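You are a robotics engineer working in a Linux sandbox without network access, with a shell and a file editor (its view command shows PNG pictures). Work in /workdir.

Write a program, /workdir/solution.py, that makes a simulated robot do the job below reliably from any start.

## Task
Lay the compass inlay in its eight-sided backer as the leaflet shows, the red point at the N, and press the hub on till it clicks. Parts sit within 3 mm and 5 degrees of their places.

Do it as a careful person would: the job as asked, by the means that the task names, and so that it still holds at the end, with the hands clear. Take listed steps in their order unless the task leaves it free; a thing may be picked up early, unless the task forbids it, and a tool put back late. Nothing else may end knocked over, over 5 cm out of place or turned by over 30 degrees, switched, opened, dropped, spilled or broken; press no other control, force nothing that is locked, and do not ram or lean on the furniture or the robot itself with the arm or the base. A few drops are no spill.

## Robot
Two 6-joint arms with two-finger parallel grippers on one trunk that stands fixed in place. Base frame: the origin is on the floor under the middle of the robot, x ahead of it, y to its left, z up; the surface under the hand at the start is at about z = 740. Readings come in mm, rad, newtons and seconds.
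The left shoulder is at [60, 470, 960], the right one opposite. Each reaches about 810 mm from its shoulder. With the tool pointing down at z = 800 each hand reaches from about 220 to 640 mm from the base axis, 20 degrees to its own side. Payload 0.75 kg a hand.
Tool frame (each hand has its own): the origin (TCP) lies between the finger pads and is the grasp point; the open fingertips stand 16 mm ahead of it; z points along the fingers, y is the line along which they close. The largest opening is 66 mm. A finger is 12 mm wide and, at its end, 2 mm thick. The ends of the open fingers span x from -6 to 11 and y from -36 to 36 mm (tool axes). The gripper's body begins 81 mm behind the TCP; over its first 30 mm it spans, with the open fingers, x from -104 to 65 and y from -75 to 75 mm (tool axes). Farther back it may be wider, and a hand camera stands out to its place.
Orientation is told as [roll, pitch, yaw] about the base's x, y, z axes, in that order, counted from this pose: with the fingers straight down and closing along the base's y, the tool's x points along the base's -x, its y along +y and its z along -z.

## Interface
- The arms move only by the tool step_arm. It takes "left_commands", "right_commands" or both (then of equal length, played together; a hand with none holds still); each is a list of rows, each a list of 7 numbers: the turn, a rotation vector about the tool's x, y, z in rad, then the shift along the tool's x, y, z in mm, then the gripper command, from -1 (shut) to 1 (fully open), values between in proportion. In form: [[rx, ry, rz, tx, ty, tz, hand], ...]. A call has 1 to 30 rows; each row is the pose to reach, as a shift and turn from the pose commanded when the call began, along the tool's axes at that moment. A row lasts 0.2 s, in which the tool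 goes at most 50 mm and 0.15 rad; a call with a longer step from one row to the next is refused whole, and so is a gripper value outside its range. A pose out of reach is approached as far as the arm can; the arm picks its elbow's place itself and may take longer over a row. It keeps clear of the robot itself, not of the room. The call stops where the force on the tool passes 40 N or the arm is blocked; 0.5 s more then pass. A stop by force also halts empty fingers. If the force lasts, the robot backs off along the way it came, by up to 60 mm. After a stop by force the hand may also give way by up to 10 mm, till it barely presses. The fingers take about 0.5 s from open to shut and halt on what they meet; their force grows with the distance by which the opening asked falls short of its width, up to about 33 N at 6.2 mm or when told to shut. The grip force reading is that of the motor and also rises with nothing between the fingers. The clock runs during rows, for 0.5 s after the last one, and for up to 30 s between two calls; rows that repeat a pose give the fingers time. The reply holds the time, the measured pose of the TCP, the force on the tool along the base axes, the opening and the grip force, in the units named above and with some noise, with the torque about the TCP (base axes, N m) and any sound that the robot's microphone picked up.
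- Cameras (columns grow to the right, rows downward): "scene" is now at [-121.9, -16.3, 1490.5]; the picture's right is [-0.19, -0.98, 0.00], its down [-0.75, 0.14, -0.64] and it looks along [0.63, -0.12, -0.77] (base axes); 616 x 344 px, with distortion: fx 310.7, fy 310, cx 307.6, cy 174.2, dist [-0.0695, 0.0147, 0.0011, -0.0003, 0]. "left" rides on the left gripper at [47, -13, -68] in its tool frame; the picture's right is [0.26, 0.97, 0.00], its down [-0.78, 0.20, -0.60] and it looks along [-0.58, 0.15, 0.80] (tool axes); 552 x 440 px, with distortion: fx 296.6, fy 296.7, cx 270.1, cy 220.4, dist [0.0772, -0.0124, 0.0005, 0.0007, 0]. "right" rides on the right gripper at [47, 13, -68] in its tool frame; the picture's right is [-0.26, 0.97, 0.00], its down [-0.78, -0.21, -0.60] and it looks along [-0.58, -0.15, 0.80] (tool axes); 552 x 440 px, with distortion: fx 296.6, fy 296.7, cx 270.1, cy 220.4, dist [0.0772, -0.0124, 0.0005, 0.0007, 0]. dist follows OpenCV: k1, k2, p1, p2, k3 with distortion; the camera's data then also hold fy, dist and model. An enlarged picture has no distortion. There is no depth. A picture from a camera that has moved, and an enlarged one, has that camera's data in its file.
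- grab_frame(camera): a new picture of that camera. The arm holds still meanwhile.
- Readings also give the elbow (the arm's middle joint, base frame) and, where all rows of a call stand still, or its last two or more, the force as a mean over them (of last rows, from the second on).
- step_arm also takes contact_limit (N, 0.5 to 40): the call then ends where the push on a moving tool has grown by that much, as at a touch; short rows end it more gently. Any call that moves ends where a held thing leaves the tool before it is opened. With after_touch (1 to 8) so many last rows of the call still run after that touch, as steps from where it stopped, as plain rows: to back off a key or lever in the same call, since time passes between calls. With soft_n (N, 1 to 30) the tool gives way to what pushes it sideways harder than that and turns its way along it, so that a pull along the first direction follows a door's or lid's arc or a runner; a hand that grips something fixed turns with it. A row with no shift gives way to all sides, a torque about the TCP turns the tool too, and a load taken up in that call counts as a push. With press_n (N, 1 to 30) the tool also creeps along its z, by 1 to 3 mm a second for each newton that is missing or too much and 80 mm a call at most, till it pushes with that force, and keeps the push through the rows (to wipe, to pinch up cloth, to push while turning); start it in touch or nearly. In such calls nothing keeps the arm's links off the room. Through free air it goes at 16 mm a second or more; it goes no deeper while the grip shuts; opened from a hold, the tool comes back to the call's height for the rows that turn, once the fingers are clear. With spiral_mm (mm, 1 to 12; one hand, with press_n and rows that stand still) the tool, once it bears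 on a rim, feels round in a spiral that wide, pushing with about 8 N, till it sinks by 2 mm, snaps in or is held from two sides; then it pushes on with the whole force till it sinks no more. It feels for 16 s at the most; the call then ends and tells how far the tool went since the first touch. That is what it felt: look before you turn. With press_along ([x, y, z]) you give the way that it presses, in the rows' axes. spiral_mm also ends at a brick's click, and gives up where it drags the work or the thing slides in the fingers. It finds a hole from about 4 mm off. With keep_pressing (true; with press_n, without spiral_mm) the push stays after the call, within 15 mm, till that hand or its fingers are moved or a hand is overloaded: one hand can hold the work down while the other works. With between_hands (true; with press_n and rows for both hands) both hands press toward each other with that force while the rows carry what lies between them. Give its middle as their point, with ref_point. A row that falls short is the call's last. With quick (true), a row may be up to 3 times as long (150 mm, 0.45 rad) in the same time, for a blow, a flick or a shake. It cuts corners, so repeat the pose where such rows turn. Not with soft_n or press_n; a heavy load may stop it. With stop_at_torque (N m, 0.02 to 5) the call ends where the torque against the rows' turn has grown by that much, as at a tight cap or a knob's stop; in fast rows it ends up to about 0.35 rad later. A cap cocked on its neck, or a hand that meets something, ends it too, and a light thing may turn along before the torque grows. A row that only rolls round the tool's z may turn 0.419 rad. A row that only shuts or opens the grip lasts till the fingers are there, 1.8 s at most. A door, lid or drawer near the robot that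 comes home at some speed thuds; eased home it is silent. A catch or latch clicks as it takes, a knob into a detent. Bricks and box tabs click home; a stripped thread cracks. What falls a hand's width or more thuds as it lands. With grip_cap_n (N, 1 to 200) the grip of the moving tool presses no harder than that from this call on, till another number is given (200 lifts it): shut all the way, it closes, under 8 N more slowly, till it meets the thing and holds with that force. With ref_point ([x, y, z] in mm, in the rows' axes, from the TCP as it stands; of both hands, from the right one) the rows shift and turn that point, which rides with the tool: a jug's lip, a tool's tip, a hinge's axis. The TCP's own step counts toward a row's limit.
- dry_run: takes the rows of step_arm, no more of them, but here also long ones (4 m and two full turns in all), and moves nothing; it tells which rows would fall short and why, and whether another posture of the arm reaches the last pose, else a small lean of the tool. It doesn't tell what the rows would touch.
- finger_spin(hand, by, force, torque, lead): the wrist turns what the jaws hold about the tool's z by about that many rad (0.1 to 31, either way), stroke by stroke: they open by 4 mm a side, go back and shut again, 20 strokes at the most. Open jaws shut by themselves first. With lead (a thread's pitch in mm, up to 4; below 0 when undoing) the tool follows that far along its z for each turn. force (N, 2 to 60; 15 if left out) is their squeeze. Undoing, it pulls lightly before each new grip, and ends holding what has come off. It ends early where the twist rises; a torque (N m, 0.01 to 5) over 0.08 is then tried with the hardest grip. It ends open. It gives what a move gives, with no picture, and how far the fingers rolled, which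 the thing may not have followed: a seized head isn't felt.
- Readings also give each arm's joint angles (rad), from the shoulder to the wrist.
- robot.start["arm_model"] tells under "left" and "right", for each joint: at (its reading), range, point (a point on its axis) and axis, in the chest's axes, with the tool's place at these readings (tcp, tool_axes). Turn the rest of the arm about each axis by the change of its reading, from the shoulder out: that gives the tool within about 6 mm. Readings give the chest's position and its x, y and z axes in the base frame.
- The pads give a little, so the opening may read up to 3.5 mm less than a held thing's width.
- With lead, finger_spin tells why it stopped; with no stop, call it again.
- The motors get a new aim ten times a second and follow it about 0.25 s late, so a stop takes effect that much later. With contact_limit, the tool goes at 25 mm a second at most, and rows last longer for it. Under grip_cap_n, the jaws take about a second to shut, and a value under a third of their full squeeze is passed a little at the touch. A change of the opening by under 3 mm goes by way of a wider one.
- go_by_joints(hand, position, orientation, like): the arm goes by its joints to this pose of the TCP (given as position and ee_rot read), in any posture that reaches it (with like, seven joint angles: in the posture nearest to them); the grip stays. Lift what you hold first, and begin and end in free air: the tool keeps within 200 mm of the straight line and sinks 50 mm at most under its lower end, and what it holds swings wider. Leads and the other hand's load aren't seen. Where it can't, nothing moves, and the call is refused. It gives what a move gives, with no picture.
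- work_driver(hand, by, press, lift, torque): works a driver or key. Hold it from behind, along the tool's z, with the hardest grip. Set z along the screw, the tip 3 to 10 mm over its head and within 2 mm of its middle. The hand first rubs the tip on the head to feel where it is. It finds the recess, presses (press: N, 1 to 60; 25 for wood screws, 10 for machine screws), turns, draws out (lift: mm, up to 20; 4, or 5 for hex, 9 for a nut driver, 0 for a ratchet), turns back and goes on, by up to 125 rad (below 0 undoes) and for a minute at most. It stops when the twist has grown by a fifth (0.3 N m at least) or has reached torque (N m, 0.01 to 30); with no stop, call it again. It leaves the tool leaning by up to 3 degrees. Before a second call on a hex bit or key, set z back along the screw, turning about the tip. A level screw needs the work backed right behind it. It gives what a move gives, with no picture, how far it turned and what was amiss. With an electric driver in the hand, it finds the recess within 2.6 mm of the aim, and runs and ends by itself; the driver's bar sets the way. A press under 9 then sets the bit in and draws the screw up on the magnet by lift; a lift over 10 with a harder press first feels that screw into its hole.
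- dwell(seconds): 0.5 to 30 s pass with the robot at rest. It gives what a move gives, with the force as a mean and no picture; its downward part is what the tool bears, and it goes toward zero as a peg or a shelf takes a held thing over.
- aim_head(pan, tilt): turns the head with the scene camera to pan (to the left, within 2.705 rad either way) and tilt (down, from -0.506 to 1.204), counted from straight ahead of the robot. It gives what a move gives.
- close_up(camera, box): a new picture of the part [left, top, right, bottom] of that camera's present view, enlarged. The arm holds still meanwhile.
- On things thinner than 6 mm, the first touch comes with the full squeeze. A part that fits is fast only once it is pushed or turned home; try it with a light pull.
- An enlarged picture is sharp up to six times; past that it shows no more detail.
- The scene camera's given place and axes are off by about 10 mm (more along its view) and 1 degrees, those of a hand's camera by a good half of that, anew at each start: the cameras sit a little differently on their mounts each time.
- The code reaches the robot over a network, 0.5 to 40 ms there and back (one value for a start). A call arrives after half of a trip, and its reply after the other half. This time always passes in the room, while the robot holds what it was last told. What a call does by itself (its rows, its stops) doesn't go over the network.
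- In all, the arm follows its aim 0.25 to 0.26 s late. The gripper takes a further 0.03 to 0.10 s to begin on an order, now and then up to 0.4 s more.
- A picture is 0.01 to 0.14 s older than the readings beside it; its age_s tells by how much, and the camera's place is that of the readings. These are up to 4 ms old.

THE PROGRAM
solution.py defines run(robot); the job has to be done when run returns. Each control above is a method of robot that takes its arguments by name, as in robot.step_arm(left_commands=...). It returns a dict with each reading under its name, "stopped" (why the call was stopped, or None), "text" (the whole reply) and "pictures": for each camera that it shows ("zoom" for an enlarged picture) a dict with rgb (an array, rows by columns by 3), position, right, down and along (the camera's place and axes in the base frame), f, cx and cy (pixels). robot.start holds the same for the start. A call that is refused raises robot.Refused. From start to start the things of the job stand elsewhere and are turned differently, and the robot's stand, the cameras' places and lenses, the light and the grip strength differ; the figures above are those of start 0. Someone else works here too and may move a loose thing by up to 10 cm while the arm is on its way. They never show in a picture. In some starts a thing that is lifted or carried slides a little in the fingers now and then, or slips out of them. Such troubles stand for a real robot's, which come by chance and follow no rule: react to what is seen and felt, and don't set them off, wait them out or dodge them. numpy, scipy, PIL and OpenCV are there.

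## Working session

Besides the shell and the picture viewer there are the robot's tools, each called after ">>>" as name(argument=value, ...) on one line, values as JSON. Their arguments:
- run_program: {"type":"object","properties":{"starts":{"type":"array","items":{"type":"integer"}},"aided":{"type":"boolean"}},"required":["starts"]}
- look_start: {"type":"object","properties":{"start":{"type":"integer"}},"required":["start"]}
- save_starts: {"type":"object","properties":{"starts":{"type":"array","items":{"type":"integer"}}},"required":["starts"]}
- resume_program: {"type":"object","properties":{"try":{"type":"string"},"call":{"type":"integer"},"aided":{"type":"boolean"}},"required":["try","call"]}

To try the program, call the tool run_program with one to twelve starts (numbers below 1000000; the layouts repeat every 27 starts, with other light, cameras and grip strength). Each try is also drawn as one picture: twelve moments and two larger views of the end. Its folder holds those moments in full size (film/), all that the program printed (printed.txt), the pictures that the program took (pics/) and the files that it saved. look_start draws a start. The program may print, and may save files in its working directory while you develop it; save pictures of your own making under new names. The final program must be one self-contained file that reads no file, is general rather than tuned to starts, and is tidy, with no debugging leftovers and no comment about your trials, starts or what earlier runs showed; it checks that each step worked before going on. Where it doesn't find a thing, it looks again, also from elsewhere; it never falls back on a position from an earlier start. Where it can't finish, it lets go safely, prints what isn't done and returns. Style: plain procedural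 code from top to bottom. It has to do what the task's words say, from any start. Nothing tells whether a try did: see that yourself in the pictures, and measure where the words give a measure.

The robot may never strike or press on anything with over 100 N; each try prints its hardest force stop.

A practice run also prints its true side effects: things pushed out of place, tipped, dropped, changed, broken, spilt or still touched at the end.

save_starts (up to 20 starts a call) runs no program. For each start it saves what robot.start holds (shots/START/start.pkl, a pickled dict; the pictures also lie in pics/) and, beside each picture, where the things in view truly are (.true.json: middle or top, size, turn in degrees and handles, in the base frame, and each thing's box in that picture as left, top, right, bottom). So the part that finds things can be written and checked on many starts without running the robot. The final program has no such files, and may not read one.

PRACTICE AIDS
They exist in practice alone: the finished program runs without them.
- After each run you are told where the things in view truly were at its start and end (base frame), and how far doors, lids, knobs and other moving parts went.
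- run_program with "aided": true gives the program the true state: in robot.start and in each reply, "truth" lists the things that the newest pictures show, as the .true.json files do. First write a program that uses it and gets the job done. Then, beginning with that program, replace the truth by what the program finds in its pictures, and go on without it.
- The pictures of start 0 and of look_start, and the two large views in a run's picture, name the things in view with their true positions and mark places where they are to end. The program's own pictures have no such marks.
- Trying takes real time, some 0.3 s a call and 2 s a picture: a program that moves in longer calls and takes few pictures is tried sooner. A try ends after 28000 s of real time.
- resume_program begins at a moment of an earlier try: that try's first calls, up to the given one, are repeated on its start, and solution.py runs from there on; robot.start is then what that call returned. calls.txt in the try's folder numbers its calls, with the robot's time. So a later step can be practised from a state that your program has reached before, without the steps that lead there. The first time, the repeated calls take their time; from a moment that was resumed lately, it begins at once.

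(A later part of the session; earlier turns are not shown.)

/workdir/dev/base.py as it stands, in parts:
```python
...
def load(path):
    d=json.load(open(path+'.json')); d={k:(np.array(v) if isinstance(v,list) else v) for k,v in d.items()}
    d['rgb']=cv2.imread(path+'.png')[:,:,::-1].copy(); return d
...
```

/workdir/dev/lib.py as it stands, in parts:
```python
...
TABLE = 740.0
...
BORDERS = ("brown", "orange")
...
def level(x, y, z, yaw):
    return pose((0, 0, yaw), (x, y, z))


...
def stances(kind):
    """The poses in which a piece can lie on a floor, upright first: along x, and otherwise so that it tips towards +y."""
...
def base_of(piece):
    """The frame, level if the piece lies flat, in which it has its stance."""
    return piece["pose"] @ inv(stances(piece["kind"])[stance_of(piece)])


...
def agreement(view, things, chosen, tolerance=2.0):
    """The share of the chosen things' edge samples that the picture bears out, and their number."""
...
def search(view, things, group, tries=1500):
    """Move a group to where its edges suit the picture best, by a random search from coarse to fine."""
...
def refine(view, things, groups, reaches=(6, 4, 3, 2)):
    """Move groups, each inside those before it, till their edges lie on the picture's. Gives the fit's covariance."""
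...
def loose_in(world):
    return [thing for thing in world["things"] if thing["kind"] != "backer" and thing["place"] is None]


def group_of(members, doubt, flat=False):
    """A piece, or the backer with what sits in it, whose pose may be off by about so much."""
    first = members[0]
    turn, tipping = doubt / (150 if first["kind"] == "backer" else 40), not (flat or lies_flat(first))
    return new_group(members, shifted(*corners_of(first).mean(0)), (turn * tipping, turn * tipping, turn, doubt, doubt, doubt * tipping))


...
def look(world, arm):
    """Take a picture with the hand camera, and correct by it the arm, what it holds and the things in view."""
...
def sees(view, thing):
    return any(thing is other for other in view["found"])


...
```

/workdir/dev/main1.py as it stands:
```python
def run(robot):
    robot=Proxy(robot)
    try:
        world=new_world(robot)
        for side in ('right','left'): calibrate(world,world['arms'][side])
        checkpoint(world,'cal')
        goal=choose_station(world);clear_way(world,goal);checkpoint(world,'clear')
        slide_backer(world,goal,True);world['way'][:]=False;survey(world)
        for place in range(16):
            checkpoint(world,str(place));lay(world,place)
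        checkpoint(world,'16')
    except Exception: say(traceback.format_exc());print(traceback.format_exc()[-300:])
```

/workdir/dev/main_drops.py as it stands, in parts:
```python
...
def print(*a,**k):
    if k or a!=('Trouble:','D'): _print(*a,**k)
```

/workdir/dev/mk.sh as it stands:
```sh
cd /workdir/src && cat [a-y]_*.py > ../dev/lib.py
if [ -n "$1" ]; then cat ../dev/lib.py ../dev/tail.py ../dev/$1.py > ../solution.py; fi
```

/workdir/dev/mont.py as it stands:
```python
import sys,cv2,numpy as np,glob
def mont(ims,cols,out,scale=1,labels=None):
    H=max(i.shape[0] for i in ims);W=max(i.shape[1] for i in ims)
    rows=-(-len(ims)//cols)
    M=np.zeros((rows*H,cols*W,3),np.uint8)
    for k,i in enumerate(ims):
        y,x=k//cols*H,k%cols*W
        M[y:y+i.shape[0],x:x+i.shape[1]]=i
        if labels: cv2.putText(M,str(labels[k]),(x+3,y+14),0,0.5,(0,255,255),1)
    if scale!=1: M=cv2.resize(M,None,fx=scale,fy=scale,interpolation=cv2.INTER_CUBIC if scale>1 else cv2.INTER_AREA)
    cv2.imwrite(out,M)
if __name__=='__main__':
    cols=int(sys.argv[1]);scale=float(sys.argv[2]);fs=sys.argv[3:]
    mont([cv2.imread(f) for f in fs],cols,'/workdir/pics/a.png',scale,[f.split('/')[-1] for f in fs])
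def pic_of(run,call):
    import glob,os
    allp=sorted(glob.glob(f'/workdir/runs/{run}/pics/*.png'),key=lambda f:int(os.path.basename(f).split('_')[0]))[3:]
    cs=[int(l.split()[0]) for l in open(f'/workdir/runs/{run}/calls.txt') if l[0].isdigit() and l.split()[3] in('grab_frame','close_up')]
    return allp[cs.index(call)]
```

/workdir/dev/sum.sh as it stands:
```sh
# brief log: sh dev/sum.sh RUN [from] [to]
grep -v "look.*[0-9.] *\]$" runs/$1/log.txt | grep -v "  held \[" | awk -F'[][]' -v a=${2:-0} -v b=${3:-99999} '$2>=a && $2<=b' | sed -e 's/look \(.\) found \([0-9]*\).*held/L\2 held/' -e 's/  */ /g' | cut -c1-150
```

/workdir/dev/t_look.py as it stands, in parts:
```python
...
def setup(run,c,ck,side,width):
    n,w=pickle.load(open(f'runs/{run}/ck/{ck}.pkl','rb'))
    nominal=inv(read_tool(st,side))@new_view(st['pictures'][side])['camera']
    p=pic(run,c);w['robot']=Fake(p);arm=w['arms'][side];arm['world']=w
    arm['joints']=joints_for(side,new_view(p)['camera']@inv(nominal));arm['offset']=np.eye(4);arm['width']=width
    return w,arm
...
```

View /workdir/runs/052_start27010/film.png

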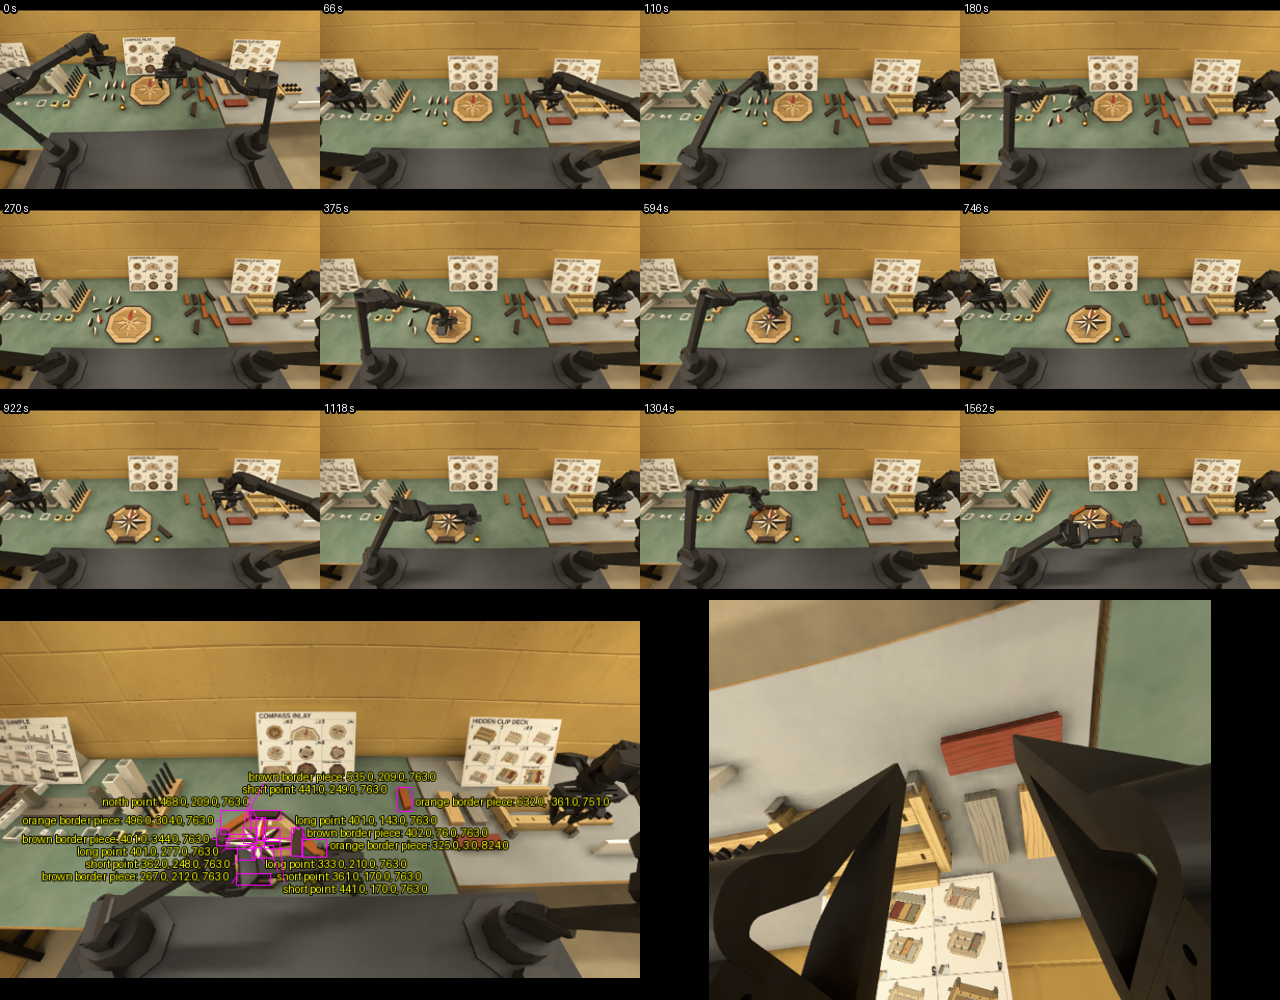

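```bash
cd /workdir && cp solution.py dev/solution_v051.py && cp -r src dev/src_v051 && awk '{printf "%s:%s:%s ", $1,int($2),substr($4,1,2)}' runs/052_start27010/calls.txt | tail -c 3600; echo; ls runs/052_start27010/pics | grep png | grep -v zoom | tail -75 | tr '\n' ' '
```

```text
6:cl 299:746:cl 300:746:cl 301:754:st 302:758:st 303:758:gr 304:761:st 305:762:st 306:764:st 307:771:st 308:772:st 309:772:gr 310:775:st 311:782:st 312:782:st 313:785:st 314:786:st 315:791:st 316:791:gr 317:797:st 318:799:go 319:806:st 320:810:st 321:810:gr 322:812:st 323:814:st 324:816:st 325:816:gr 326:822:st 327:824:st 328:826:st 329:828:st 330:833:st 331:835:go 332:842:st 333:847:st 334:847:gr 335:849:st 336:851:st 337:853:st 338:859:st 339:861:st 340:861:gr 341:863:st 342:870:st 343:871:st 344:873:st 345:875:st 346:879:st 347:879:gr 348:884:st 349:886:go 350:893:st 351:897:st 352:897:gr 353:899:st 354:901:st 355:902:st 356:903:gr 357:910:st 358:911:st 359:913:st 360:914:st 361:917:st 362:922:st 363:924:go 364:930:st 365:935:st 366:935:gr 367:937:st 368:938:st 369:944:st 370:946:st 371:948:go 372:948:gr 373:948:cl 374:948:cl 375:948:cl 376:948:cl 377:948:cl 378:948:cl 379:948:cl 380:948:cl 381:973:st 382:975:st 383:975:gr 384:982:st 385:982:gr 386:990:go 387:997:st 388:1004:st 389:1007:st 390:1007:gr 391:1010:st 392:1011:st 393:1013:st 394:1013:gr 395:1022:st 396:1029:st 397:1032:st 398:1034:st 399:1036:st 400:1038:st 401:1041:st 402:1041:gr 403:1042:cl 404:1044:st 405:1044:gr 406:1046:st 407:1047:st 408:1049:st 409:1056:st 410:1061:st 411:1061:gr 412:1065:st 413:1071:st 414:1072:st 415:1074:st 416:1074:gr 417:1078:st 418:1085:st 419:1086:st 420:1087:st 421:1087:gr 422:1092:st 423:1098:st 424:1099:st 425:1101:st 426:1101:gr 427:1105:st 428:1112:st 429:1113:st 430:1115:st 431:1115:gr 432:1118:st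 433:1125:st 434:1126:st 435:1127:st 436:1128:gr 437:1131:st 438:1138:st 439:1139:st 440:1140:st 441:1141:st 442:1143:st 443:1143:go 444:1143:gr 445:1152:st 446:1158:st 447:1159:st 448:1162:st 449:1164:st 450:1170:st 451:1172:go 452:1172:gr 453:1172:cl 454:1172:cl 455:1172:cl 456:1172:cl 457:1172:cl 458:1172:cl 459:1172:cl 460:1172:cl 461:1180:st 462:1187:st 463:1188:st 464:1188:gr 465:1191:st 466:1193:st 467:1194:st 468:1201:st 469:1206:st 470:1206:gr 471:1210:st 472:1216:st 473:1218:st 474:1219:st 475:1221:st 476:1225:st 477:1225:gr 478:1233:st 479:1235:go 480:1242:st 481:1246:st 482:1247:gr 483:1249:st 484:1250:st 485:1252:st 486:1252:gr 487:1259:st 488:1260:st 489:1262:st 490:1264:st 491:1269:st 492:1271:go 493:1278:st 494:1283:st 495:1283:gr 496:1286:st 497:1287:st 498:1289:st 499:1295:st 500:1295:gr 501:1298:st 502:1304:st 503:1306:st 504:1308:st 505:1312:st 506:1312:gr 507:1317:st 508:1319:go 509:1326:st 510:1328:st 511:1328:gr 512:1331:st 513:1332:st 514:1334:st 515:1334:gr 516:1340:st 517:1341:st 518:1344:st 519:1346:st 520:1351:st 521:1353:go 522:1360:st 523:1365:st 524:1365:gr 525:1368:st 526:1369:st 527:1371:st 528:1378:st 529:1379:st 530:1379:gr 531:1381:st 532:1387:st 533:1389:st 534:1390:st 535:1394:st 536:1395:gr 537:1399:st 538:1401:go 539:1408:st 540:1410:st 541:1410:gr 542:1412:st 543:1413:st 544:1415:st 545:1415:gr 546:1422:st 547:1424:st 548:1426:st 549:1428:st 550:1434:st 551:1436:go 552:1442:st 553:1447:st 554:1447:gr 555:1449:st 556:1451:st 557:1453:st 558:1459:st 559:1459:gr 560:1462:st 561:1468:st 562:1470:st 563:1470:gr 564:1474:st 565:1481:st 566:1482:st 567:1482:gr 568:1486:st 569:1493:st 570:1494:st 571:1494:gr 572:1498:st 573:1505:st 574:1506:st 575:1507:st 576:1507:gr 577:1512:st 578:1518:st 579:1519:st 580:1519:gr 581:1524:st 582:1531:st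 583:1531:st 584:1533:st 585:1533:st 586:1535:st 587:1536:go 588:1536:gr 589:1544:st 590:1545:st 591:1546:st 592:1547:go 593:1547:gr 594:1551:st 595:1552:st 596:1553:st 597:1554:st 598:1555:st 599:1555:st 600:1556:st 601:1557:st 602:1558:st 603:1559:st 604:1560:st 605:1561:st 
200_left.png 204_left.png 212_left.png 217_left.png 224_left.png 226_left.png 233_left.png 239_left.png 243_left.png 249_left.png 256_left.png 258_left.png 263_left.png 270_left.png 272_left.png 277_left.png 284_left.png 291_right.png 295_right.png 306_left.png 311_left.png 318_left.png 324_right.png 328_right.png 337_scene.png 348_left.png 354_left.png 362_left.png 367_right.png 371_right.png 381_left.png 387_left.png 395_left.png 400_right.png 404_right.png 415_left.png 421_scene.png 432_right.png 434_right.png 440_left.png 444_left.png 452_left.png 455_left.png 462_left.png 467_left.png 472_left.png 477_left.png 482_left.png 488_left.png 496_left.png 504_scene.png 516_left.png 522_left.png 529_left.png 535_right.png 539_right.png 548_left.png 553_left.png 560_left.png 565_right.png 569_right.png 578_left.png 585_left.png 591_left.png 596_right.png 600_right.png 609_left.png 615_left.png 619_left.png 623_left.png 627_left.png 632_left.png 636_left.png 645_left.png 650_left.png 
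```

```bash
cd /workdir && P=runs/052_start27010/pics; python dev/mont.py 4 0.75 $P/400_right.png $P/404_right.png $P/415_left.png $P/421_scene.png $P/432_right.png $P/434_right.png $P/440_left.png $P/444_left.png $P/452_left.png $P/453_zoom.png $P/455_left.png $P/462_left.png $P/496_left.png $P/516_left.png $P/522_left.png $P/529_left.png
```

```text
(no output)
```

View /workdir/pics/a.png

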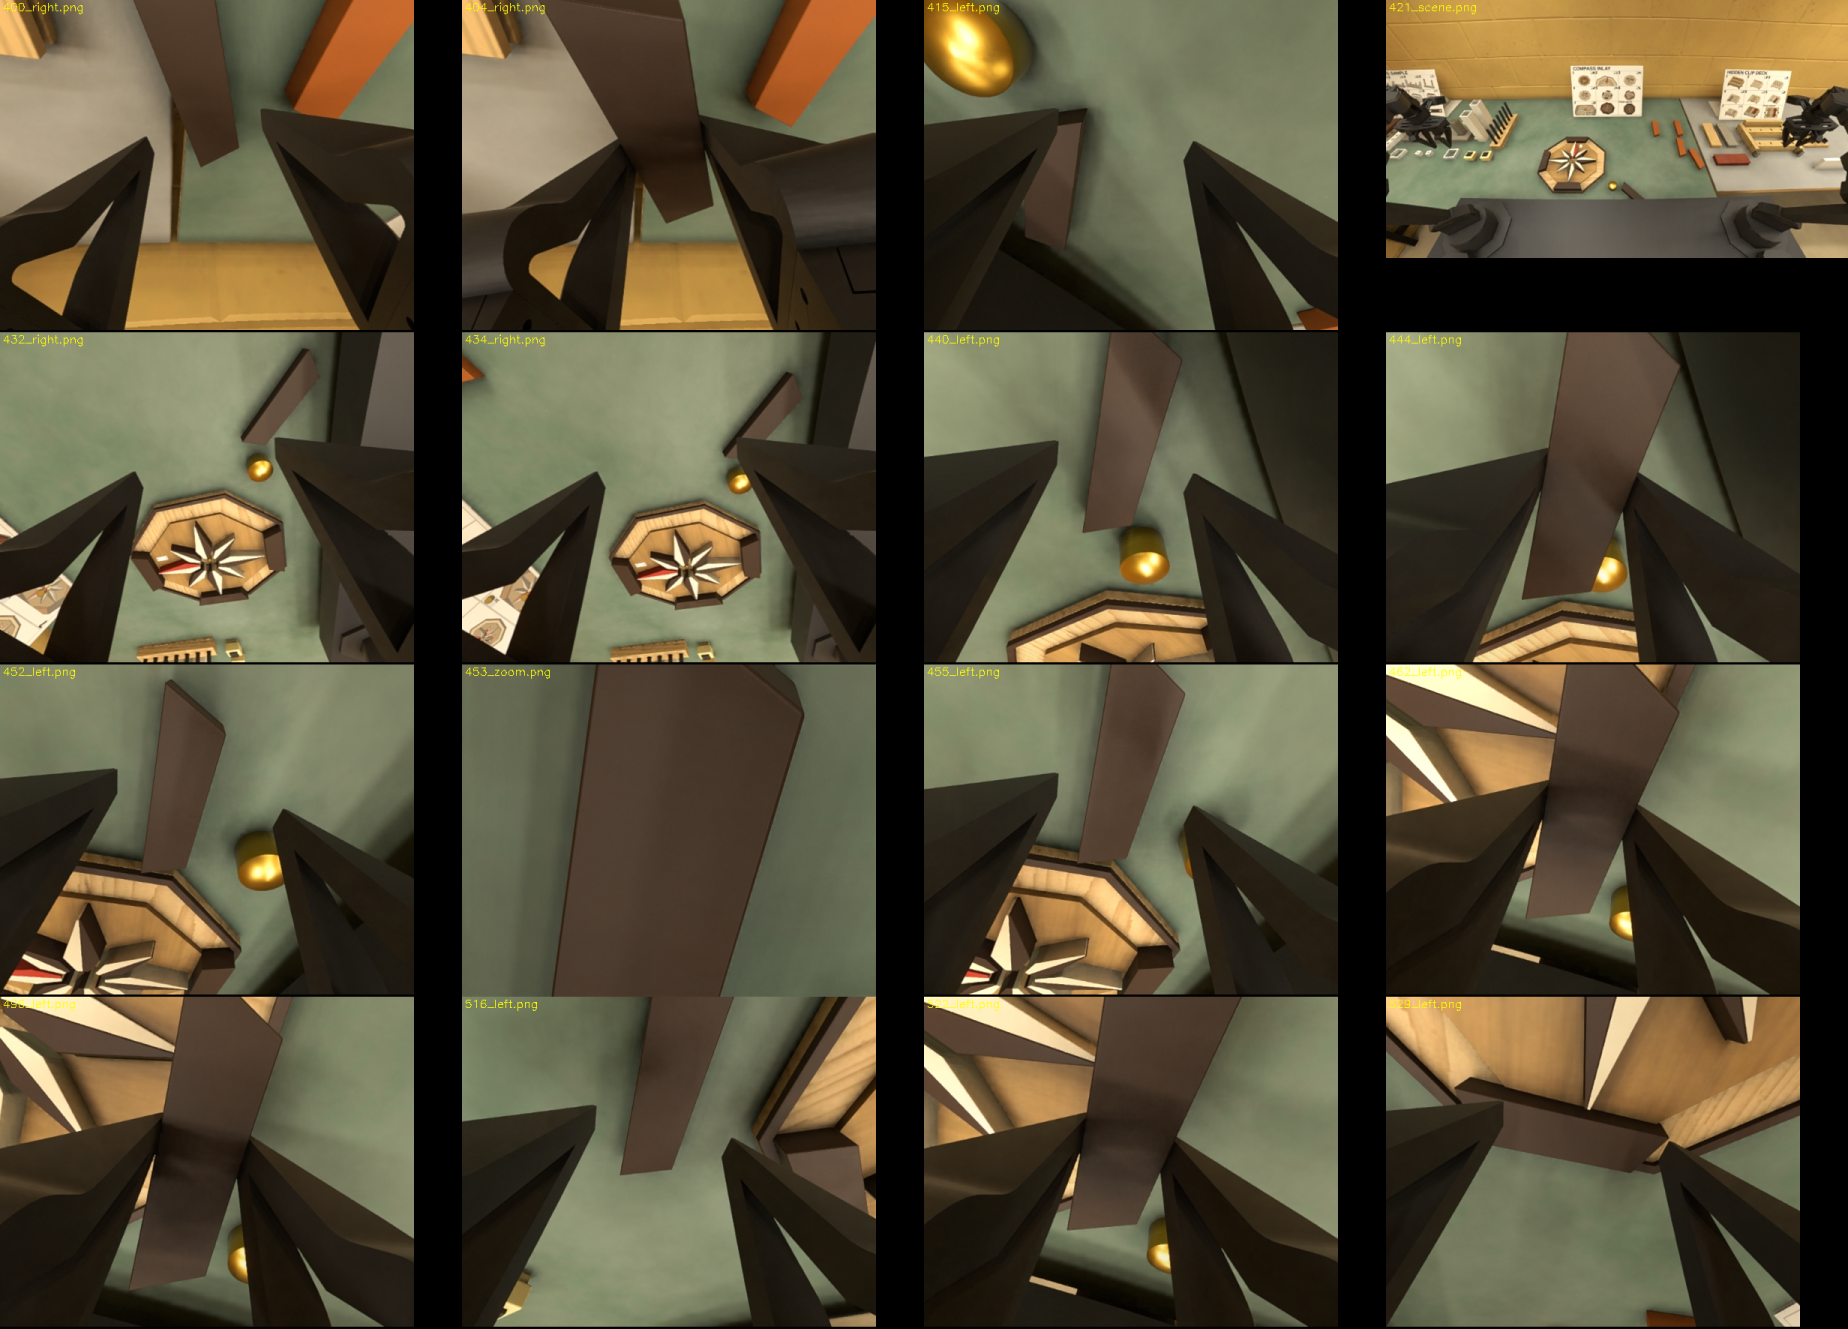

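```bash
cd /workdir && wc dev/main0.py dev/main1.py; cat dev/main_drops.py; grep -n "note(" src/*.py; : > dev/main_none.py; sh dev/mk.sh main_none; head -30 dev/base.py; cat dev/t_seated.py | head -40; nproc; free -g | head -2
```

```text
  1   0   1 dev/main0.py
 12  22 551 dev/main1.py
 13  22 552 total
_send=send;_rng=[None]
def send(arm,aims,**options):
    if _rng[0] is None: _rng[0]=np.random.default_rng(int(abs(arm['robot'].start['left_position'][0]*1000+arm['robot'].start['right_position'][1]*77))+1)
    rng=_rng[0]
    if arm['held'] and arm['opening']==0 and len(aims)>=5 and not options and arm['world']['troubles']<2:
        ks=[k for k in range(2,min(len(aims),27)) if TABLE+25<lowest_point(arm,tool_of(arm,aims[k]))<TABLE+90]
        if rng.random()<0.016*len(ks):
            k=rng.choice(ks);part=aims[:k+2];side=arm['side'];back=inv(tool_at(side,arm['aim']));extra=rng.choice([0.,1.,2.,5.])
            rows=[[*twist(back@tool_at(side,a)),-1 if i<k-1 else (arm['width']+0.6+extra)/33-1] for i,a in enumerate(part)]
            reply=arm['robot'].step_arm(**{side+'_commands':np.array(rows).tolist()});take_readings(arm,reply)
            arm['aim']=arm['joints'] if reply['stopped'] else part[-1]
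            say('DROP',arm['held']['kind'],_p(tool_of(arm)@arm['grip']),extra)
            for o in(min(66,arm['width']+10),0):
                arm['opening']=o;_send(arm,[arm['aim']]*4)
            raise RuntimeError('D')
    return _send(arm,aims,**options)
_print=print
def print(*a,**k):
    if k or a!=('Trouble:','D'): _print(*a,**k)
src/c_arm.py:176:    note("route", len(routes), enough, [r[0] for r in routes]) if len(routes) > 1 or enough < 10 else None
src/e_hand.py:87:    note("held", [fit[0] for fit in fits])
src/g_handling.py:159:    note("miss", miss)
src/g_handling.py:162:        note("miss", miss_of(arm, target))
src/g_handling.py:207:    note("put", spot[:2, 3], np.degrees(yaw_of(spot)), tilt, spot is arm["taken from"])
src/g_handling.py:211:    note("miss", miss_of(arm, target))
src/g_handling.py:280:    note("top", zoom, view, piece, left, right)
src/h_job.py:52:    note("drawn", arm["width"], miss_of(arm, target), way)
src/h_job.py:55:    note("force")
src/h_job.py:81:        note("force")
src/h_job.py:83:    note("pushed", miss_of(arm, target), way)
src/h_job.py:122:        note("over", arm, world, place)
src/h_job.py:124:        note("in", arm, world, place)
src/h_job.py:131:def note(*args):
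src/h_job.py:142:            note("in", arm, world, place)
src/h_job.py:159:    note("check", rise.max(), rise.min(), group["moved"][3:5], share)
src/h_job.py:286:            note("TROUBLE " + repr(trouble))
import numpy as np, pickle, cv2, os, json
from scipy.spatial.transform import Rotation as Rot
R0=np.diag([-1.,1,-1])
def RR(r): return Rot.from_euler('xyz',r).as_matrix()@R0
def rv(v): return Rot.from_rotvec(v).as_matrix()
def lg(R): return Rot.from_matrix(R).as_rotvec()
def rz(a): return rv([0,0,a])
SH={'left':np.array([60,470,960.]),'right':np.array([60,-470,960.])}
def orient(h,p,yaw,lean=0):
    """tool turned by yaw about the vertical, then leaned away from the shoulder"""
    d=np.array(p)[:2]-SH[h][:2]; d=d/np.linalg.norm(d)
    return rv(np.array([d[1],-d[0],0])*lean)@rz(yaw)@R0
class B:
    def __init__(s,robot):
        s.r=robot; s.last=robot.start; s.grip={'left':1,'right':1}; s.log=[]
    def pose(s,h): return np.array(s.last[h+'_position']),RR(s.last[h+'_ee_rot'])
    def rows(s,h,p,R,g,step=35,hold=0):
        p0,Rc=s.pose(h)
        d=Rc.T@(np.array(p,float)-p0); w=lg(Rc.T@R)
        n=int(max(1,np.ceil(np.linalg.norm(d)/step),np.ceil(np.linalg.norm(w)/0.13)))
        return [[*(w*k/n),*(d*k/n),g] for k in list(range(1,n+1))+[n]*hold]
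    def move(s,h,p,R,g=None,step=35,hold=0,show=True,**kw):
        if g is not None: s.grip[h]=g
        rows=s.rows(h,p,R,s.grip[h],step,hold)
        while len(rows)>30:
            s.last=s.r.step_arm(**{h+'_commands':rows[:25]},**kw)
            rows=s.rows(h,p,R,s.grip[h],step,hold)
        s.last=s.r.step_arm(**{h+'_commands':rows},**kw)
        if show: s.show(h,p,R)
        return s.last
import sys,pickle,json,glob,os,re
sys.path.insert(0,'/workdir/dev')
from lib import *
import lib
from mont import pic_of
from PIL import Image
np.set_printoptions(suppress=True,precision=2,linewidth=220)
def pic(run,call):
    f=pic_of(run,call);d=json.load(open(f[:-4]+'.json'));d['rgb']=np.array(Image.open(f).convert('RGB'));return d
def views_at(run,end):
    L={int(l.split()[0]):l.split()[3] for l in open(f'/workdir/runs/{run}/calls.txt') if l[0].isdigit()}
    k=end
    while L[k]=='close_up':k-=1
    return [new_view(pic(run,c)) for c in range(k,end+1)]
if __name__=='__main__':
  for run in sys.argv[1:]:
    ends=sorted(int(os.path.basename(f)[:4]) for f in glob.glob(f'runs/{run}/dbg/*_s.jpg'))
    n,w=pickle.load(open(f'runs/{run}/ck/17.pkl','rb'))
    for e in [e for e in ends if e>n][:2]:
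        views=views_at(run,e)
        view,rough=(even_colours(mosaic(views,s)) for s in(1.,2.))
        view['camera']=rough['camera']=w['head']@view['camera']
        if not still_there(view,assembly_of(w),assembly_of(w)): find_backer(view,rough,assembly_of(w))
        T=w['things'];near=cropped(rough,T[0]['pose'][:3,3],110);base=oddness(near,T).sum()
        T2=sorted(T[1:],key=lambda p:p['place'])
        print(run,e,'ag',np.array([agreement(view,T,[p])[0] for p in T2]))
        print('    gain',np.array([oddness(near,[t for t in T if t is not p]).sum()-base for p in T2]).round().astype(int))
    # pieces absent: use survey before hub / early with the later world
    early=[e for e in ends if e<n]
    for e in early[2:5]:
        views=views_at(run,e)
        view,rough=(even_colours(mosaic(views,s)) for s in(1.,2.))
        view['camera']=rough['camera']=w['head']@view['camera']
        n2,w2=pickle.load(open(f'runs/{run}/ck/17.pkl','rb'));T=assembly_of(w2)
        if not still_there(view,T[:1],T[:1]):continue
        near=cropped(rough,T[0]['pose'][:3,3],110);base=oddness(near,T).sum()
        T2=sorted(T[1:],key=lambda p:p['place'])
        print('  early',e,'ag',np.array([agreement(view,T,[p])[0] for p in T2]))
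        print('    gain',np.array([oddness(near,[t for t in T if t is not p]).sum()-base for p in T2]).round().astype(int))
2
               total        used        free      shared  buff/cache   available
Mem:               3           0           3           0           0           3
```

>>> run_program(starts=[27010])

```text
start 27010: the program ran to its end; ended at 1479 s after 613 calls; force stops 0; side effects: none; picture: runs/053_start27010/film.png
truly, at the start (base frame, mm): north point middle [624.0, 265.0, 751.0], turned -87.0 degrees; long point middle [629.0, 330.0, 751.0], turned -93.0 degrees; long point middle [624.0, 395.0, 751.0], turned -87.0 degrees; long point middle [625.0, 545.0, 751.0], turned 111.0 degrees; short point middle [469.0, 249.0, 751.0], turned 119.0 degrees; short point middle [498.0, 325.0, 751.0], turned -88.0 degrees; short point middle [493.0, 385.0, 751.0], turned -92.0 degrees; short point middle [519.0, 482.0, 751.0], turned -163.0 degrees; brown border piece middle [503.0, -239.0, 751.0], turned 127.0 degrees; orange border piece middle [632.0, -229.0, 751.0], turned -1.0 degrees; brown border piece middle [675.0, -434.0, 751.0], turned -160.0 degrees; orange border piece middle [632.0, -361.0, 751.0], turned -1.0 degrees; brown border piece middle [367.0, -257.0, 751.0], turned 164.0 degrees; orange border piece middle [492.0, -341.0, 751.0], turned -4.0 degrees; brown border piece middle [632.0, -295.0, 751.0], turned 1.0 degrees; orange border piece middle [417.0, -402.0, 751.0], turned 11.0 degrees
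truly, at the end (base frame, mm): north point middle [625.0, 57.0, 763.0], turned -89.0 degrees; long point middle [491.0, 54.0, 763.0], turned 91.0 degrees; long point middle [557.0, 123.0, 763.0], turned 1.0 degrees; long point middle [561.0, -11.0, 763.0], turned -179.0 degrees; short point middle [597.0, 96.0, 763.0], turned -44.0 degrees; short point middle [598.0, 18.0, 763.0], turned -134.0 degrees; short point middle [518.0, 94.0, 763.0], turned 46.0 degrees; short point middle [520.0, 15.0, 763.0], turned 136.0 degrees; brown border piece middle [555.0, 189.0, 763.0], turned 2.0 degrees; orange border piece middle [650.0, 153.0, 763.0], turned -43.0 degrees; brown border piece middle [561.0, -78.0, 763.0], turned -179.0 degrees; orange border piece middle [656.0, -37.0, 763.0], turned -134.0 degrees; brown border piece middle [692.0, 60.0, 763.0], turned -89.0 degrees; orange border piece middle [462.0, 148.0, 763.0], turned 47.0 degrees; brown border piece middle [425.0, 53.0, 763.0], turned 91.0 degrees; orange border piece middle [466.0, -41.0, 763.0], turned 136.0 degrees
Trouble: the short piece isn't where it was
The inlay is laid and the hub has clicked on; the backer stands 6 mm from where it stood.
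```

```bash
cd /workdir && cp dev/solution_v051.py solution.py; cat dev/t_look3.py; echo -----; cat dev/t_picks.py | head -40; echo ----; sed -n 1,30p runs/053_start27010/log.txt | cut -c1-170; ls -d runs/*/ck | sed 's/_start.*//' | uniq -c | tr '\n' ' '; cat runs/052_start27010/pics/440_left.json
```

```text
from t_look import *
import lib_old,time
from multiprocessing import Pool
cv2.setNumThreads(1)
cases=[]
for f in sorted(glob.glob('runs/040_start*/log.txt')):
    run=f.split('/')[1];L=open(f).read().split('\n')
    for i,l in enumerate(L):
        if '== checkpoint' in l and 'pick l' in L[i+1]:
            k=next(x for x in L[i+1:] if ' look ' in x);cases.append((run,int(k.split(']')[0][1:]),int(l.split()[3]),'left',float(L[i+1].split()[-1])))
        if '== checkpoint' in l and 'look l' in L[i-2]:
            cases.append((run,int(L[i-2].split(']')[0][1:]),int(l.split()[3]),'left',66.))
def one(case):
    out=[]
    for M in(lib_old,lib):
        w,arm=setup(*case);T0=tool_of(arm);t=time.time();B=w['things'][0]['pose'].copy();v=M.look(w,arm)
        out+=[*(tool_of(arm)-T0)[:3,3],len(v['found']),time.time()-t]
    return out
if __name__=='__main__':
    cases=cases[::2];R=np.array(Pool(2).map(one,cases));print(len(R));
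    for sel in ([c[4]==66. for c in cases],[c[4]!=66. for c in cases]):
        A=R[np.array(sel)];print(len(A),A.mean(0),'\n',A.std(0),'\n',abs(A).max(0))
-----
import glob,re,sys,numpy as np
np.set_printoptions(suppress=True,precision=0,linewidth=200)
num=lambda t:np.array([float(x) for x in re.findall(r'-?\d+\.?\d*(?:e-?\d+)?',t)])
n=0
for f in sorted(glob.glob(f'runs/{sys.argv[1]}_start*/log.txt')):
    L=open(f).read().split('\n')
    for i,l in enumerate(L):
        m=re.match(r'\[(\d+)\] pick (.) (\w+) \[(.*?)\] lean \[(.*?)\] at \[(.*?)\] open (.*)',l)
        if not m: continue
        nxt=[x for x in L[i+1:i+14]];j=next((k for k,x in enumerate(nxt) if 'chg' in x or 'TROUBLE' in x),None)
        if j is None or 'chg' not in nxt[j]: continue
        c=num(nxt[j].split('chg')[1]);w=next((x for x in nxt if re.search(r'\]\s+w ',x)),'');n+=1
        if abs(c[:3]).max()>9 and m[3]!='hub': print(f[5:17],m[2],m[3],num(m[4]),'lean',num(m[5]),'at',num(m[6]),m[7],w.split(']')[1],c)
print(n)
----
[12] survey 18 backer [566  53   0   1] missing [] strays [] 24s
[12]   route 8.0 20.0 [ 0.2 64.5 87.  25.8 17.8 54.5 40.2  0. ]
[15]   look r found 6  off [ 0. -0.  0.] [-0.  0. -0.]
[17]   look r found 8  off [0. 0. 0.] [-0.  -0.   0.2]
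[19]   look r found 6  off [-0. -0.  0.] [ 0.   0.  -0.1]
[21]   look r found 5  off [0. 0. 0.] [ 0.1 -0.1  0.1]
[23]   look r found 4  off [0.3 0.  0.1] [ 0.2 -0.3  0.4]
[28]   look l found 7  off [-0.  0.  0.] [0. 0. 0.]
[30]   look l found 7  off [0. 0. 0.] [0.  0.  0.1]
[33]   look l found 7  off [0. 0. 0.] [-0.1  0.  -0. ]
[35]   look l found 3  off [ 0.1  0.1 -0. ] [-0.  -0.1  0.2]
[37]   look l found 4  off [-0.   0.2  0.1] [0.2 0.1 0.1]
[37] pick l north [626 268   0   4] lean [-0.  0.] at [-8.   0.   9.6] open 51.0
[40]   look l found 4  off [-0.1  0.1 -0.1] [0.1 0.2 0.1]
[41]   miss [ 1.  -0.   0.3]
[43]   w 29.0 of 29.1
[44]   held [0.9 0.9 0.9 0.9 0.9 0.9 0.7 0.9]
[44]   look l found 3  off [-0.2  0.  -0.1] [0.  0.2 0.1] held True w 29.0 chg [-0.3  0.2 -0.3  0.5 -0.   0.3]
[44]   put [439.4 437.1] 22.5 0.0 0.0
[47]   miss [-1.1  0.4 -1.6]
[49] pick l short [493 387   0  -1] lean [-0.  0.] at [-3.   0.   9.6] open 45.0
[51]   look l found 6  off [-0.   0.1  0. ] [ 0.   0.2 -0.3]
[52]   miss [ 0.9 -0.8  0. ]
[54]   w 22.9 of 23.3
[55]   held [0.9 0.9 0.9 0.9 0.9 0.4 0.4 0.9]
[55]   look l found 4  off [-0.  0.  0.] [ 0.   0.2 -0.3] held True w 22.9 chg [ 0.1  0.2 -0.7  0.  -0.   0.2]
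[55]   put [532.1 389.9] -45.0 0.0 0.0
[57]   miss [ 0.1 -0.4 -0.2]
[59] pick l short [498 327   0   3] lean [0. 0.] at [-3.   0.   9.6] open 45.0
[61]   look l found 5 stale off [-0.   0.1 -0. ] [0.  0.  0.1]
      1 runs/013       1 runs/014       1 runs/015       1 runs/016       3 runs/018       3 runs/019       6 runs/021       5 runs/022       3 runs/024       6 runs/032       8 runs/037       8 runs/038       8 runs/040       8 runs/041       8 runs/043       1 runs/045      10 runs/047      10 runs/048      10 runs/050       1 runs/053 {"position": [208.7, -118.2, 876.5], "right": [-0.8444, 0.5352, 0.0209], "down": [0.4456, 0.6804, 0.5819], "along": [0.2972, 0.5007, -0.813], "f": 296.6, "cx": 270.1, "cy": 220.4, "fy": 296.7, "dist": [0.0772, -0.0124, 0.0005, 0.0007, 0], "model": "radial", "age_s": 0.115}
```

```bash
cd /workdir && cat dev/t_look.py; grep -n "checkpoint" runs/053_start27010/log.txt | tr '\n' ' '; sh dev/sum.sh 053_start27010 365 425
```

```text
from t_seated import *
st=pickle.load(open(f'/workdir/shots/1/start.pkl','rb'))
class Fake:
    def __init__(s,p): s.p=p
    def grab_frame(s,camera): return {'pictures':{camera:s.p}}
def setup(run,c,ck,side,width):
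    n,w=pickle.load(open(f'runs/{run}/ck/{ck}.pkl','rb'))
    nominal=inv(read_tool(st,side))@new_view(st['pictures'][side])['camera']
    p=pic(run,c);w['robot']=Fake(p);arm=w['arms'][side];arm['world']=w
    arm['joints']=joints_for(side,new_view(p)['camera']@inv(nominal));arm['offset']=np.eye(4);arm['width']=width
    return w,arm
def off(arm):
    T=tool_of(arm);return np.r_[np.degrees(twist(arm['offset'])[:3]),(T-inv(arm['offset'])@T)[:3,3]]
if __name__=='__main__':
  for c in(455,472,616):
   for trial in range(3):
    w,arm=setup('040_start45',c,13,'left',54.)
    p=min(loose_in(w),key=lambda p:norm(p['pose'][:2,3]-(496,-404)));p['pose']=level(361,-28,TABLE,-np.pi/2);p['doubt']=3. if c==455 else 1.
    if trial==1: w['things']=[t for t in w['things'] if t['kind']!='hub']
    if trial==2: w['things'][0]['doubt']=3.
    T0=tool_of(arm);v=look(w,arm);print(c,trial,sees(v,p),(tool_of(arm)-T0)[:3,3],off(arm)[:3],p['pose'][:2,3],agreement(v,w['things'],[p]),agreement(v,w['things'],assembly_of(w)),len(arm['sightings']))
76:[165] == checkpoint 1 282s 87:[178] == checkpoint 2 310s 98:[192] == checkpoint 3 344s 119:[217] == checkpoint 4 398s 130:[232] == checkpoint 5 429s 141:[247] == checkpoint 6 459s 152:[261] == checkpoint 7 486s 163:[275] == checkpoint 8 513s 183:[306] == checkpoint 9 592s 204:[346] == checkpoint 10 676s 224:[377] == checkpoint 11 750s 244:[408] == checkpoint 12 814s 264:[438] == checkpoint 13 880s 284:[467] == checkpoint 14 938s 304:[497] == checkpoint 15 998s 324:[527] == checkpoint 16 1060s 339:[553] == checkpoint 17 1115s [365] miss [ 1.4 -1.6 1.3]
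[367] w 31.2 of 31.8
[371] over [-0.4 9. 0.3 -2.3 -1.3 9.8] F [0.2, -0.4, 0.2]
[373] in [ 0.3 -0. 0.1 -1.3 1.5 -0.8] F [-4.4, 5.5, 15.0]
[377] check -0.18 -0.35 [0. 1.2] [ 1. 358.]
[377] == checkpoint 11 750s
[377] pick r brown [ 684 -431 0 -68] lean [-14. -0.] at [0. 0. 8.4] open 54.0
[379] route 8.0 20.0 [616.7 47.7 58.1 349.3 360.9 51.5 49.9 0. ]
[383] miss [-0.2 0.6 -0.9]
[385] w 30.9 of 31.8
[386] put [278. -14.] 0.0 0.0 0.0
[389] miss [0.6 1.9 1.9]
[391] pick l brown [277 -16 0 0] lean [ 0. -0.] at [ -0. -15. 11.6] open 54.0
[397] miss [ 0.3 -0.4 -0.2]
[399] w 31.2 of 31.8
[402] over [-0.1 9.1 -0.1 -3.7 -0.8 11.3] F [0.4, -0.7, 0.4]
[404] in [ 0.2 -0.2 0.2 0.4 1.1 0.4] F [2.1, -1.7, 2.3]
[408] check 0.17 -2.01 [-0. 1.2] [ 1. 290.]
[408] == checkpoint 12 814s
[408] pick r orange [ 639 -226 0 90] lean [-14. 0.] at [0. 0. 8.4] open 54.0
[410] route 8.0 20.0 [295.7 49.4 96.2 40.6 113.9 52.7 36.1 0. ]
[414] miss [-0.7 0.2 -1.8]
[416] w 31.1 of 31.8
[417] put [306. 0.] 67.5 0.0 0.0
[419] miss [0.6 0.5 0.4]
[421] pick l orange [305 0 0 68] lean [ 0. -0.] at [ 0. 0. 11.6] open 54.0
```

```bash
cd /workdir && mkdir -p /tmp/cases && cat > dev/t_rev0.py <<'E'
from t_look import *
from multiprocessing import Pool
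import random
cv2.setNumThreads(1)
num=lambda t:np.array([float(x) for x in re.findall(r'-?\d+\.?\d*',t)])
cases=[]
for f in sorted(sum([glob.glob(f'runs/{r}_start*/log.txt') for r in('043','047','048','050','053')],[])):
    run=f.split('/')[1];L=open(f).read().split('\n');ck=None
    for i,l in enumerate(L):
        if '== checkpoint' in l: ck=int(l.split()[3]);first=None
        if 'TROUBLE' in l: ck=None
        m=re.match(r'\[(\d+)\] pick (.) (\w+) \[(.*?)\] lean \[(.*?)\] at \[(.*?)\] open (.*)',l)
        if m and ck:
            first=num(m[4]) if first is None else first
            k=next((x for x in L[i+1:] if ' look ' in x),None)
            if k: cases.append((run,int(k.split(']')[0][1:]),ck,{'l':'left','r':'right'}[m[2]],float(m[7]),m[3],first,num(m[4])))
def one(case):
    w,arm=setup(*case[:5]);kind,first,at=case[5:]
    ps=[p for p in loose_in(w) if p['kind']==kind]
    if not ps: return
    p=min(ps,key=lambda p:norm(p['pose'][:2,3]-first[:2]));p['pose']=level(*at[:2],TABLE,np.radians(at[3]));p['doubt']=3.
    w.setdefault('troubles',0)
    v=look(w,arm)
    if sees(v,p):
        v['image']=np.float16(v['image']);pickle.dump((v,w['things'],p),open(f'/tmp/cases/{case[0]}_{case[1]}_{kind}.pkl','wb'))
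if __name__=='__main__':
    random.seed(0);random.shuffle(cases)
    B=[c for c in cases if c[5] in BORDERS][:240];P=[c for c in cases if c[5] not in BORDERS][:100]
    print(len(cases),len(B),len(P));Pool(2).map(one,B+P)
E
time OMP_NUM_THREADS=1 OPENBLAS_NUM_THREADS=1 python dev/t_rev0.py; ls /tmp/cases | wc -l
```

```text
925 240 100
0multiprocessing.pool.RemoteTraceback: 
"""
Traceback (most recent call last):
  File "/workdir/dev/t_rev0.py", line 18, in one
    w,arm=setup(*case[:5]);kind,first,at=case[5:]
          ~~~~~^^^^^^^^^^^
  File "/workdir/dev/t_look.py", line 9, in setup
    p=pic(run,c);w['robot']=Fake(p);arm=w['arms'][side];arm['world']=w
  File "/workdir/dev/t_seated.py", line 9, in pic
    f=pic_of(run,call);d=json.load(open(f[:-4]+'.json'));d['rgb']=np.array(Image.open(f).convert('RGB'));return d
  File "/workdir/dev/mont.py", line 19, in pic_of
    return allp[cs.index(call)]
           ~~~~^^^^^^^^^^^^^^^^
IndexError: list index out of range
"""

The above exception was the direct cause of the following exception:

Traceback (most recent call last):
  File "/workdir/dev/t_rev0.py", line 29, in <module>
    print(len(cases),len(B),len(P));Pool(2).map(one,B+P)
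                                    ~~~~~~~~~~~^^^^^^^^^
IndexError: list index out of range

real	0m1.063s
user	0m0.538s
sys	0m0.254s
```

```bash
cd /workdir && for r in 040 041 043 047 048 050 051 052 053; do d=$(ls -d runs/${r}_* | head -1); echo $d $(ls $d/pics 2>/dev/null | wc -l) $(ls $d); done
```

```text
runs/040_start37 0 calls.txt ck dbg film.png log.txt printed.txt solution.py
runs/041_start45 0 calls.txt ck dbg film.png log.txt printed.txt solution.py
runs/043_start113 0 calls.txt ck dbg film.png log.txt printed.txt solution.py
runs/047_start82 0 calls.txt ck dbg film.png log.txt printed.txt solution.py top
runs/048_start100 0 calls.txt ck dbg film.png log.txt printed.txt solution.py top
runs/050_start110 0 calls.txt ck dbg film.png log.txt printed.txt solution.py top
runs/051_start121 334 calls.txt film film.png pics printed.txt solution.py
runs/052_start27000 346 calls.txt film film.png pics printed.txt solution.py
runs/053_start27010 372 calls.txt ck dbg film film.png log.txt pics printed.txt solution.py
```

```bash
cd /workdir && sed -i "s/for r in('043','047','048','050','053')/for r in('053',)/" dev/t_rev0.py && time OMP_NUM_THREADS=1 OPENBLAS_NUM_THREADS=1 python dev/t_rev0.py; ls /tmp/cases | wc -l
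cat > dev/t_rev1.py <<'E'
from t_look import *
import time
for f in sorted(glob.glob('/tmp/cases/*.pkl')):
    v,T,p=pickle.load(open(f,'rb'));v['image']=np.float32(v['image'])
    others=[t for t in T if t is not p];out=[];t0=time.time()
    for s in stances(p['kind']):
        for turn in(0,np.pi):
            q=dict(p,pose=base_of(p)@level(0,0,0,turn)@s)
            g=group_of([q],3);search(v,others+[q],g,400);refine(v,others+[q],[g])
            a,n=agreement(v,others+[q],[q]);out.append('%.2f/%d'%(a,n))
    print(f[25:],'%.2f/%d'%agreement(v,T,[p]),'|',*out,'%.1fs'%(time.time()-t0))
E
python dev/t_rev1.py
```

```text
25 16 9
25
_167_long.pkl 1.00/316 | 1.00/328 0.24/476 0.27/223 0.31/161 0.38/160 0.34/245 0.12/360 0.65/256 1.1s
_180_long.pkl 0.99/374 | 0.99/374 0.27/423 0.18/262 0.23/260 0.37/166 0.33/255 0.13/363 0.50/390 1.1s
_195_long.pkl 1.00/300 | 1.00/300 0.12/331 0.44/142 0.35/180 0.12/125 0.22/130 0.15/298 0.49/327 1.1s
_206_long.pkl 0.98/374 | 0.98/374 0.10/452 0.30/358 0.42/250 0.42/169 0.34/264 0.13/368 0.57/325 1.2s
_219_short.pkl 1.00/310 | 1.00/310 0.21/358 0.21/206 0.19/113 0.41/157 0.31/235 0.17/312 0.51/339 1.1s
_235_short.pkl 1.00/340 | 1.00/340 0.27/301 0.40/156 0.22/216 0.17/235 0.43/155 0.45/325 0.49/284 1.1s
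_250_short.pkl 1.00/302 | 1.00/303 0.24/363 0.26/235 0.22/118 0.40/153 0.28/231 0.20/284 0.50/339 1.1s
_263_short.pkl 0.98/307 | 0.98/307 0.23/356 0.24/214 0.35/133 0.41/153 0.31/232 0.44/357 0.50/331 1.0s
_280_brown.pkl 1.00/193 | 1.00/193 0.83/180 0.17/336 0.36/206 0.45/174 0.46/168 1.00/192 0.82/185 1.0s
_293_brown.pkl 1.00/204 | 1.00/204 0.81/201 0.64/154 0.53/217 0.73/128 0.72/131 1.00/203 0.82/204 1.2s
_311_brown.pkl 1.00/190 | 1.00/190 0.82/182 0.23/322 0.23/322 0.24/324 0.25/312 1.00/190 0.83/183 1.1s
_333_brown.pkl 1.00/202 | 1.00/202 0.82/204 0.64/161 0.54/187 0.69/137 0.73/129 1.00/202 0.82/206 1.2s
_351_brown.pkl 1.00/182 | 1.00/182 0.84/176 0.09/310 0.07/326 0.59/131 0.58/131 1.00/181 0.83/176 1.0s
_364_brown.pkl 1.00/197 | 1.00/198 0.82/202 0.48/235 0.48/235 0.51/181 0.50/190 1.00/197 0.82/203 1.1s
_382_brown.pkl 0.95/175 | 0.95/175 0.80/177 0.48/161 0.48/159 0.50/158 0.55/142 0.95/174 0.79/177 1.0s
_396_brown.pkl 1.00/200 | 1.00/200 0.81/201 0.36/319 0.41/274 0.45/205 0.46/203 1.00/199 0.81/203 1.1s
_413_orange.pkl 1.00/176 | 1.00/176 0.85/173 0.10/294 0.14/306 0.61/108 0.50/132 1.00/175 0.86/174 0.9s
_427_orange.pkl 1.00/199 | 1.00/199 0.84/200 0.44/222 0.45/224 0.44/188 0.45/187 1.00/199 0.84/201 1.1s
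_443_orange.pkl 1.00/190 | 1.00/190 0.84/182 0.23/303 0.29/289 0.32/263 0.39/212 1.00/189 0.84/182 1.0s
_456_orange.pkl 1.00/197 | 1.00/197 0.85/201 0.47/219 0.65/165 0.56/160 0.52/184 1.00/196 0.85/202 1.1s
_472_orange.pkl 1.00/190 | 1.00/190 0.83/183 0.49/189 0.45/201 0.60/142 0.53/159 1.00/191 0.83/184 1.0s
_486_orange.pkl 1.00/203 | 1.00/203 0.84/201 0.29/163 0.27/169 0.55/158 0.68/128 1.00/202 0.85/201 1.0s
_502_orange.pkl 1.00/183 | 1.00/183 0.85/188 0.29/314 0.36/259 0.26/330 0.26/329 1.00/183 0.84/187 1.0s
_516_orange.pkl 1.00/199 | 1.00/199 0.85/201 0.37/221 0.37/222 0.59/157 0.59/159 1.00/198 0.85/202 1.0s
_541_hub.pkl 0.99/139 | 0.99/140 0.99/139 0.35/86 0.35/110 0.36/73 0.38/121 0.44/112 0.44/113 0.9s
real	0m7.481s
user	0m13.353s
sys	0m0.796s
```

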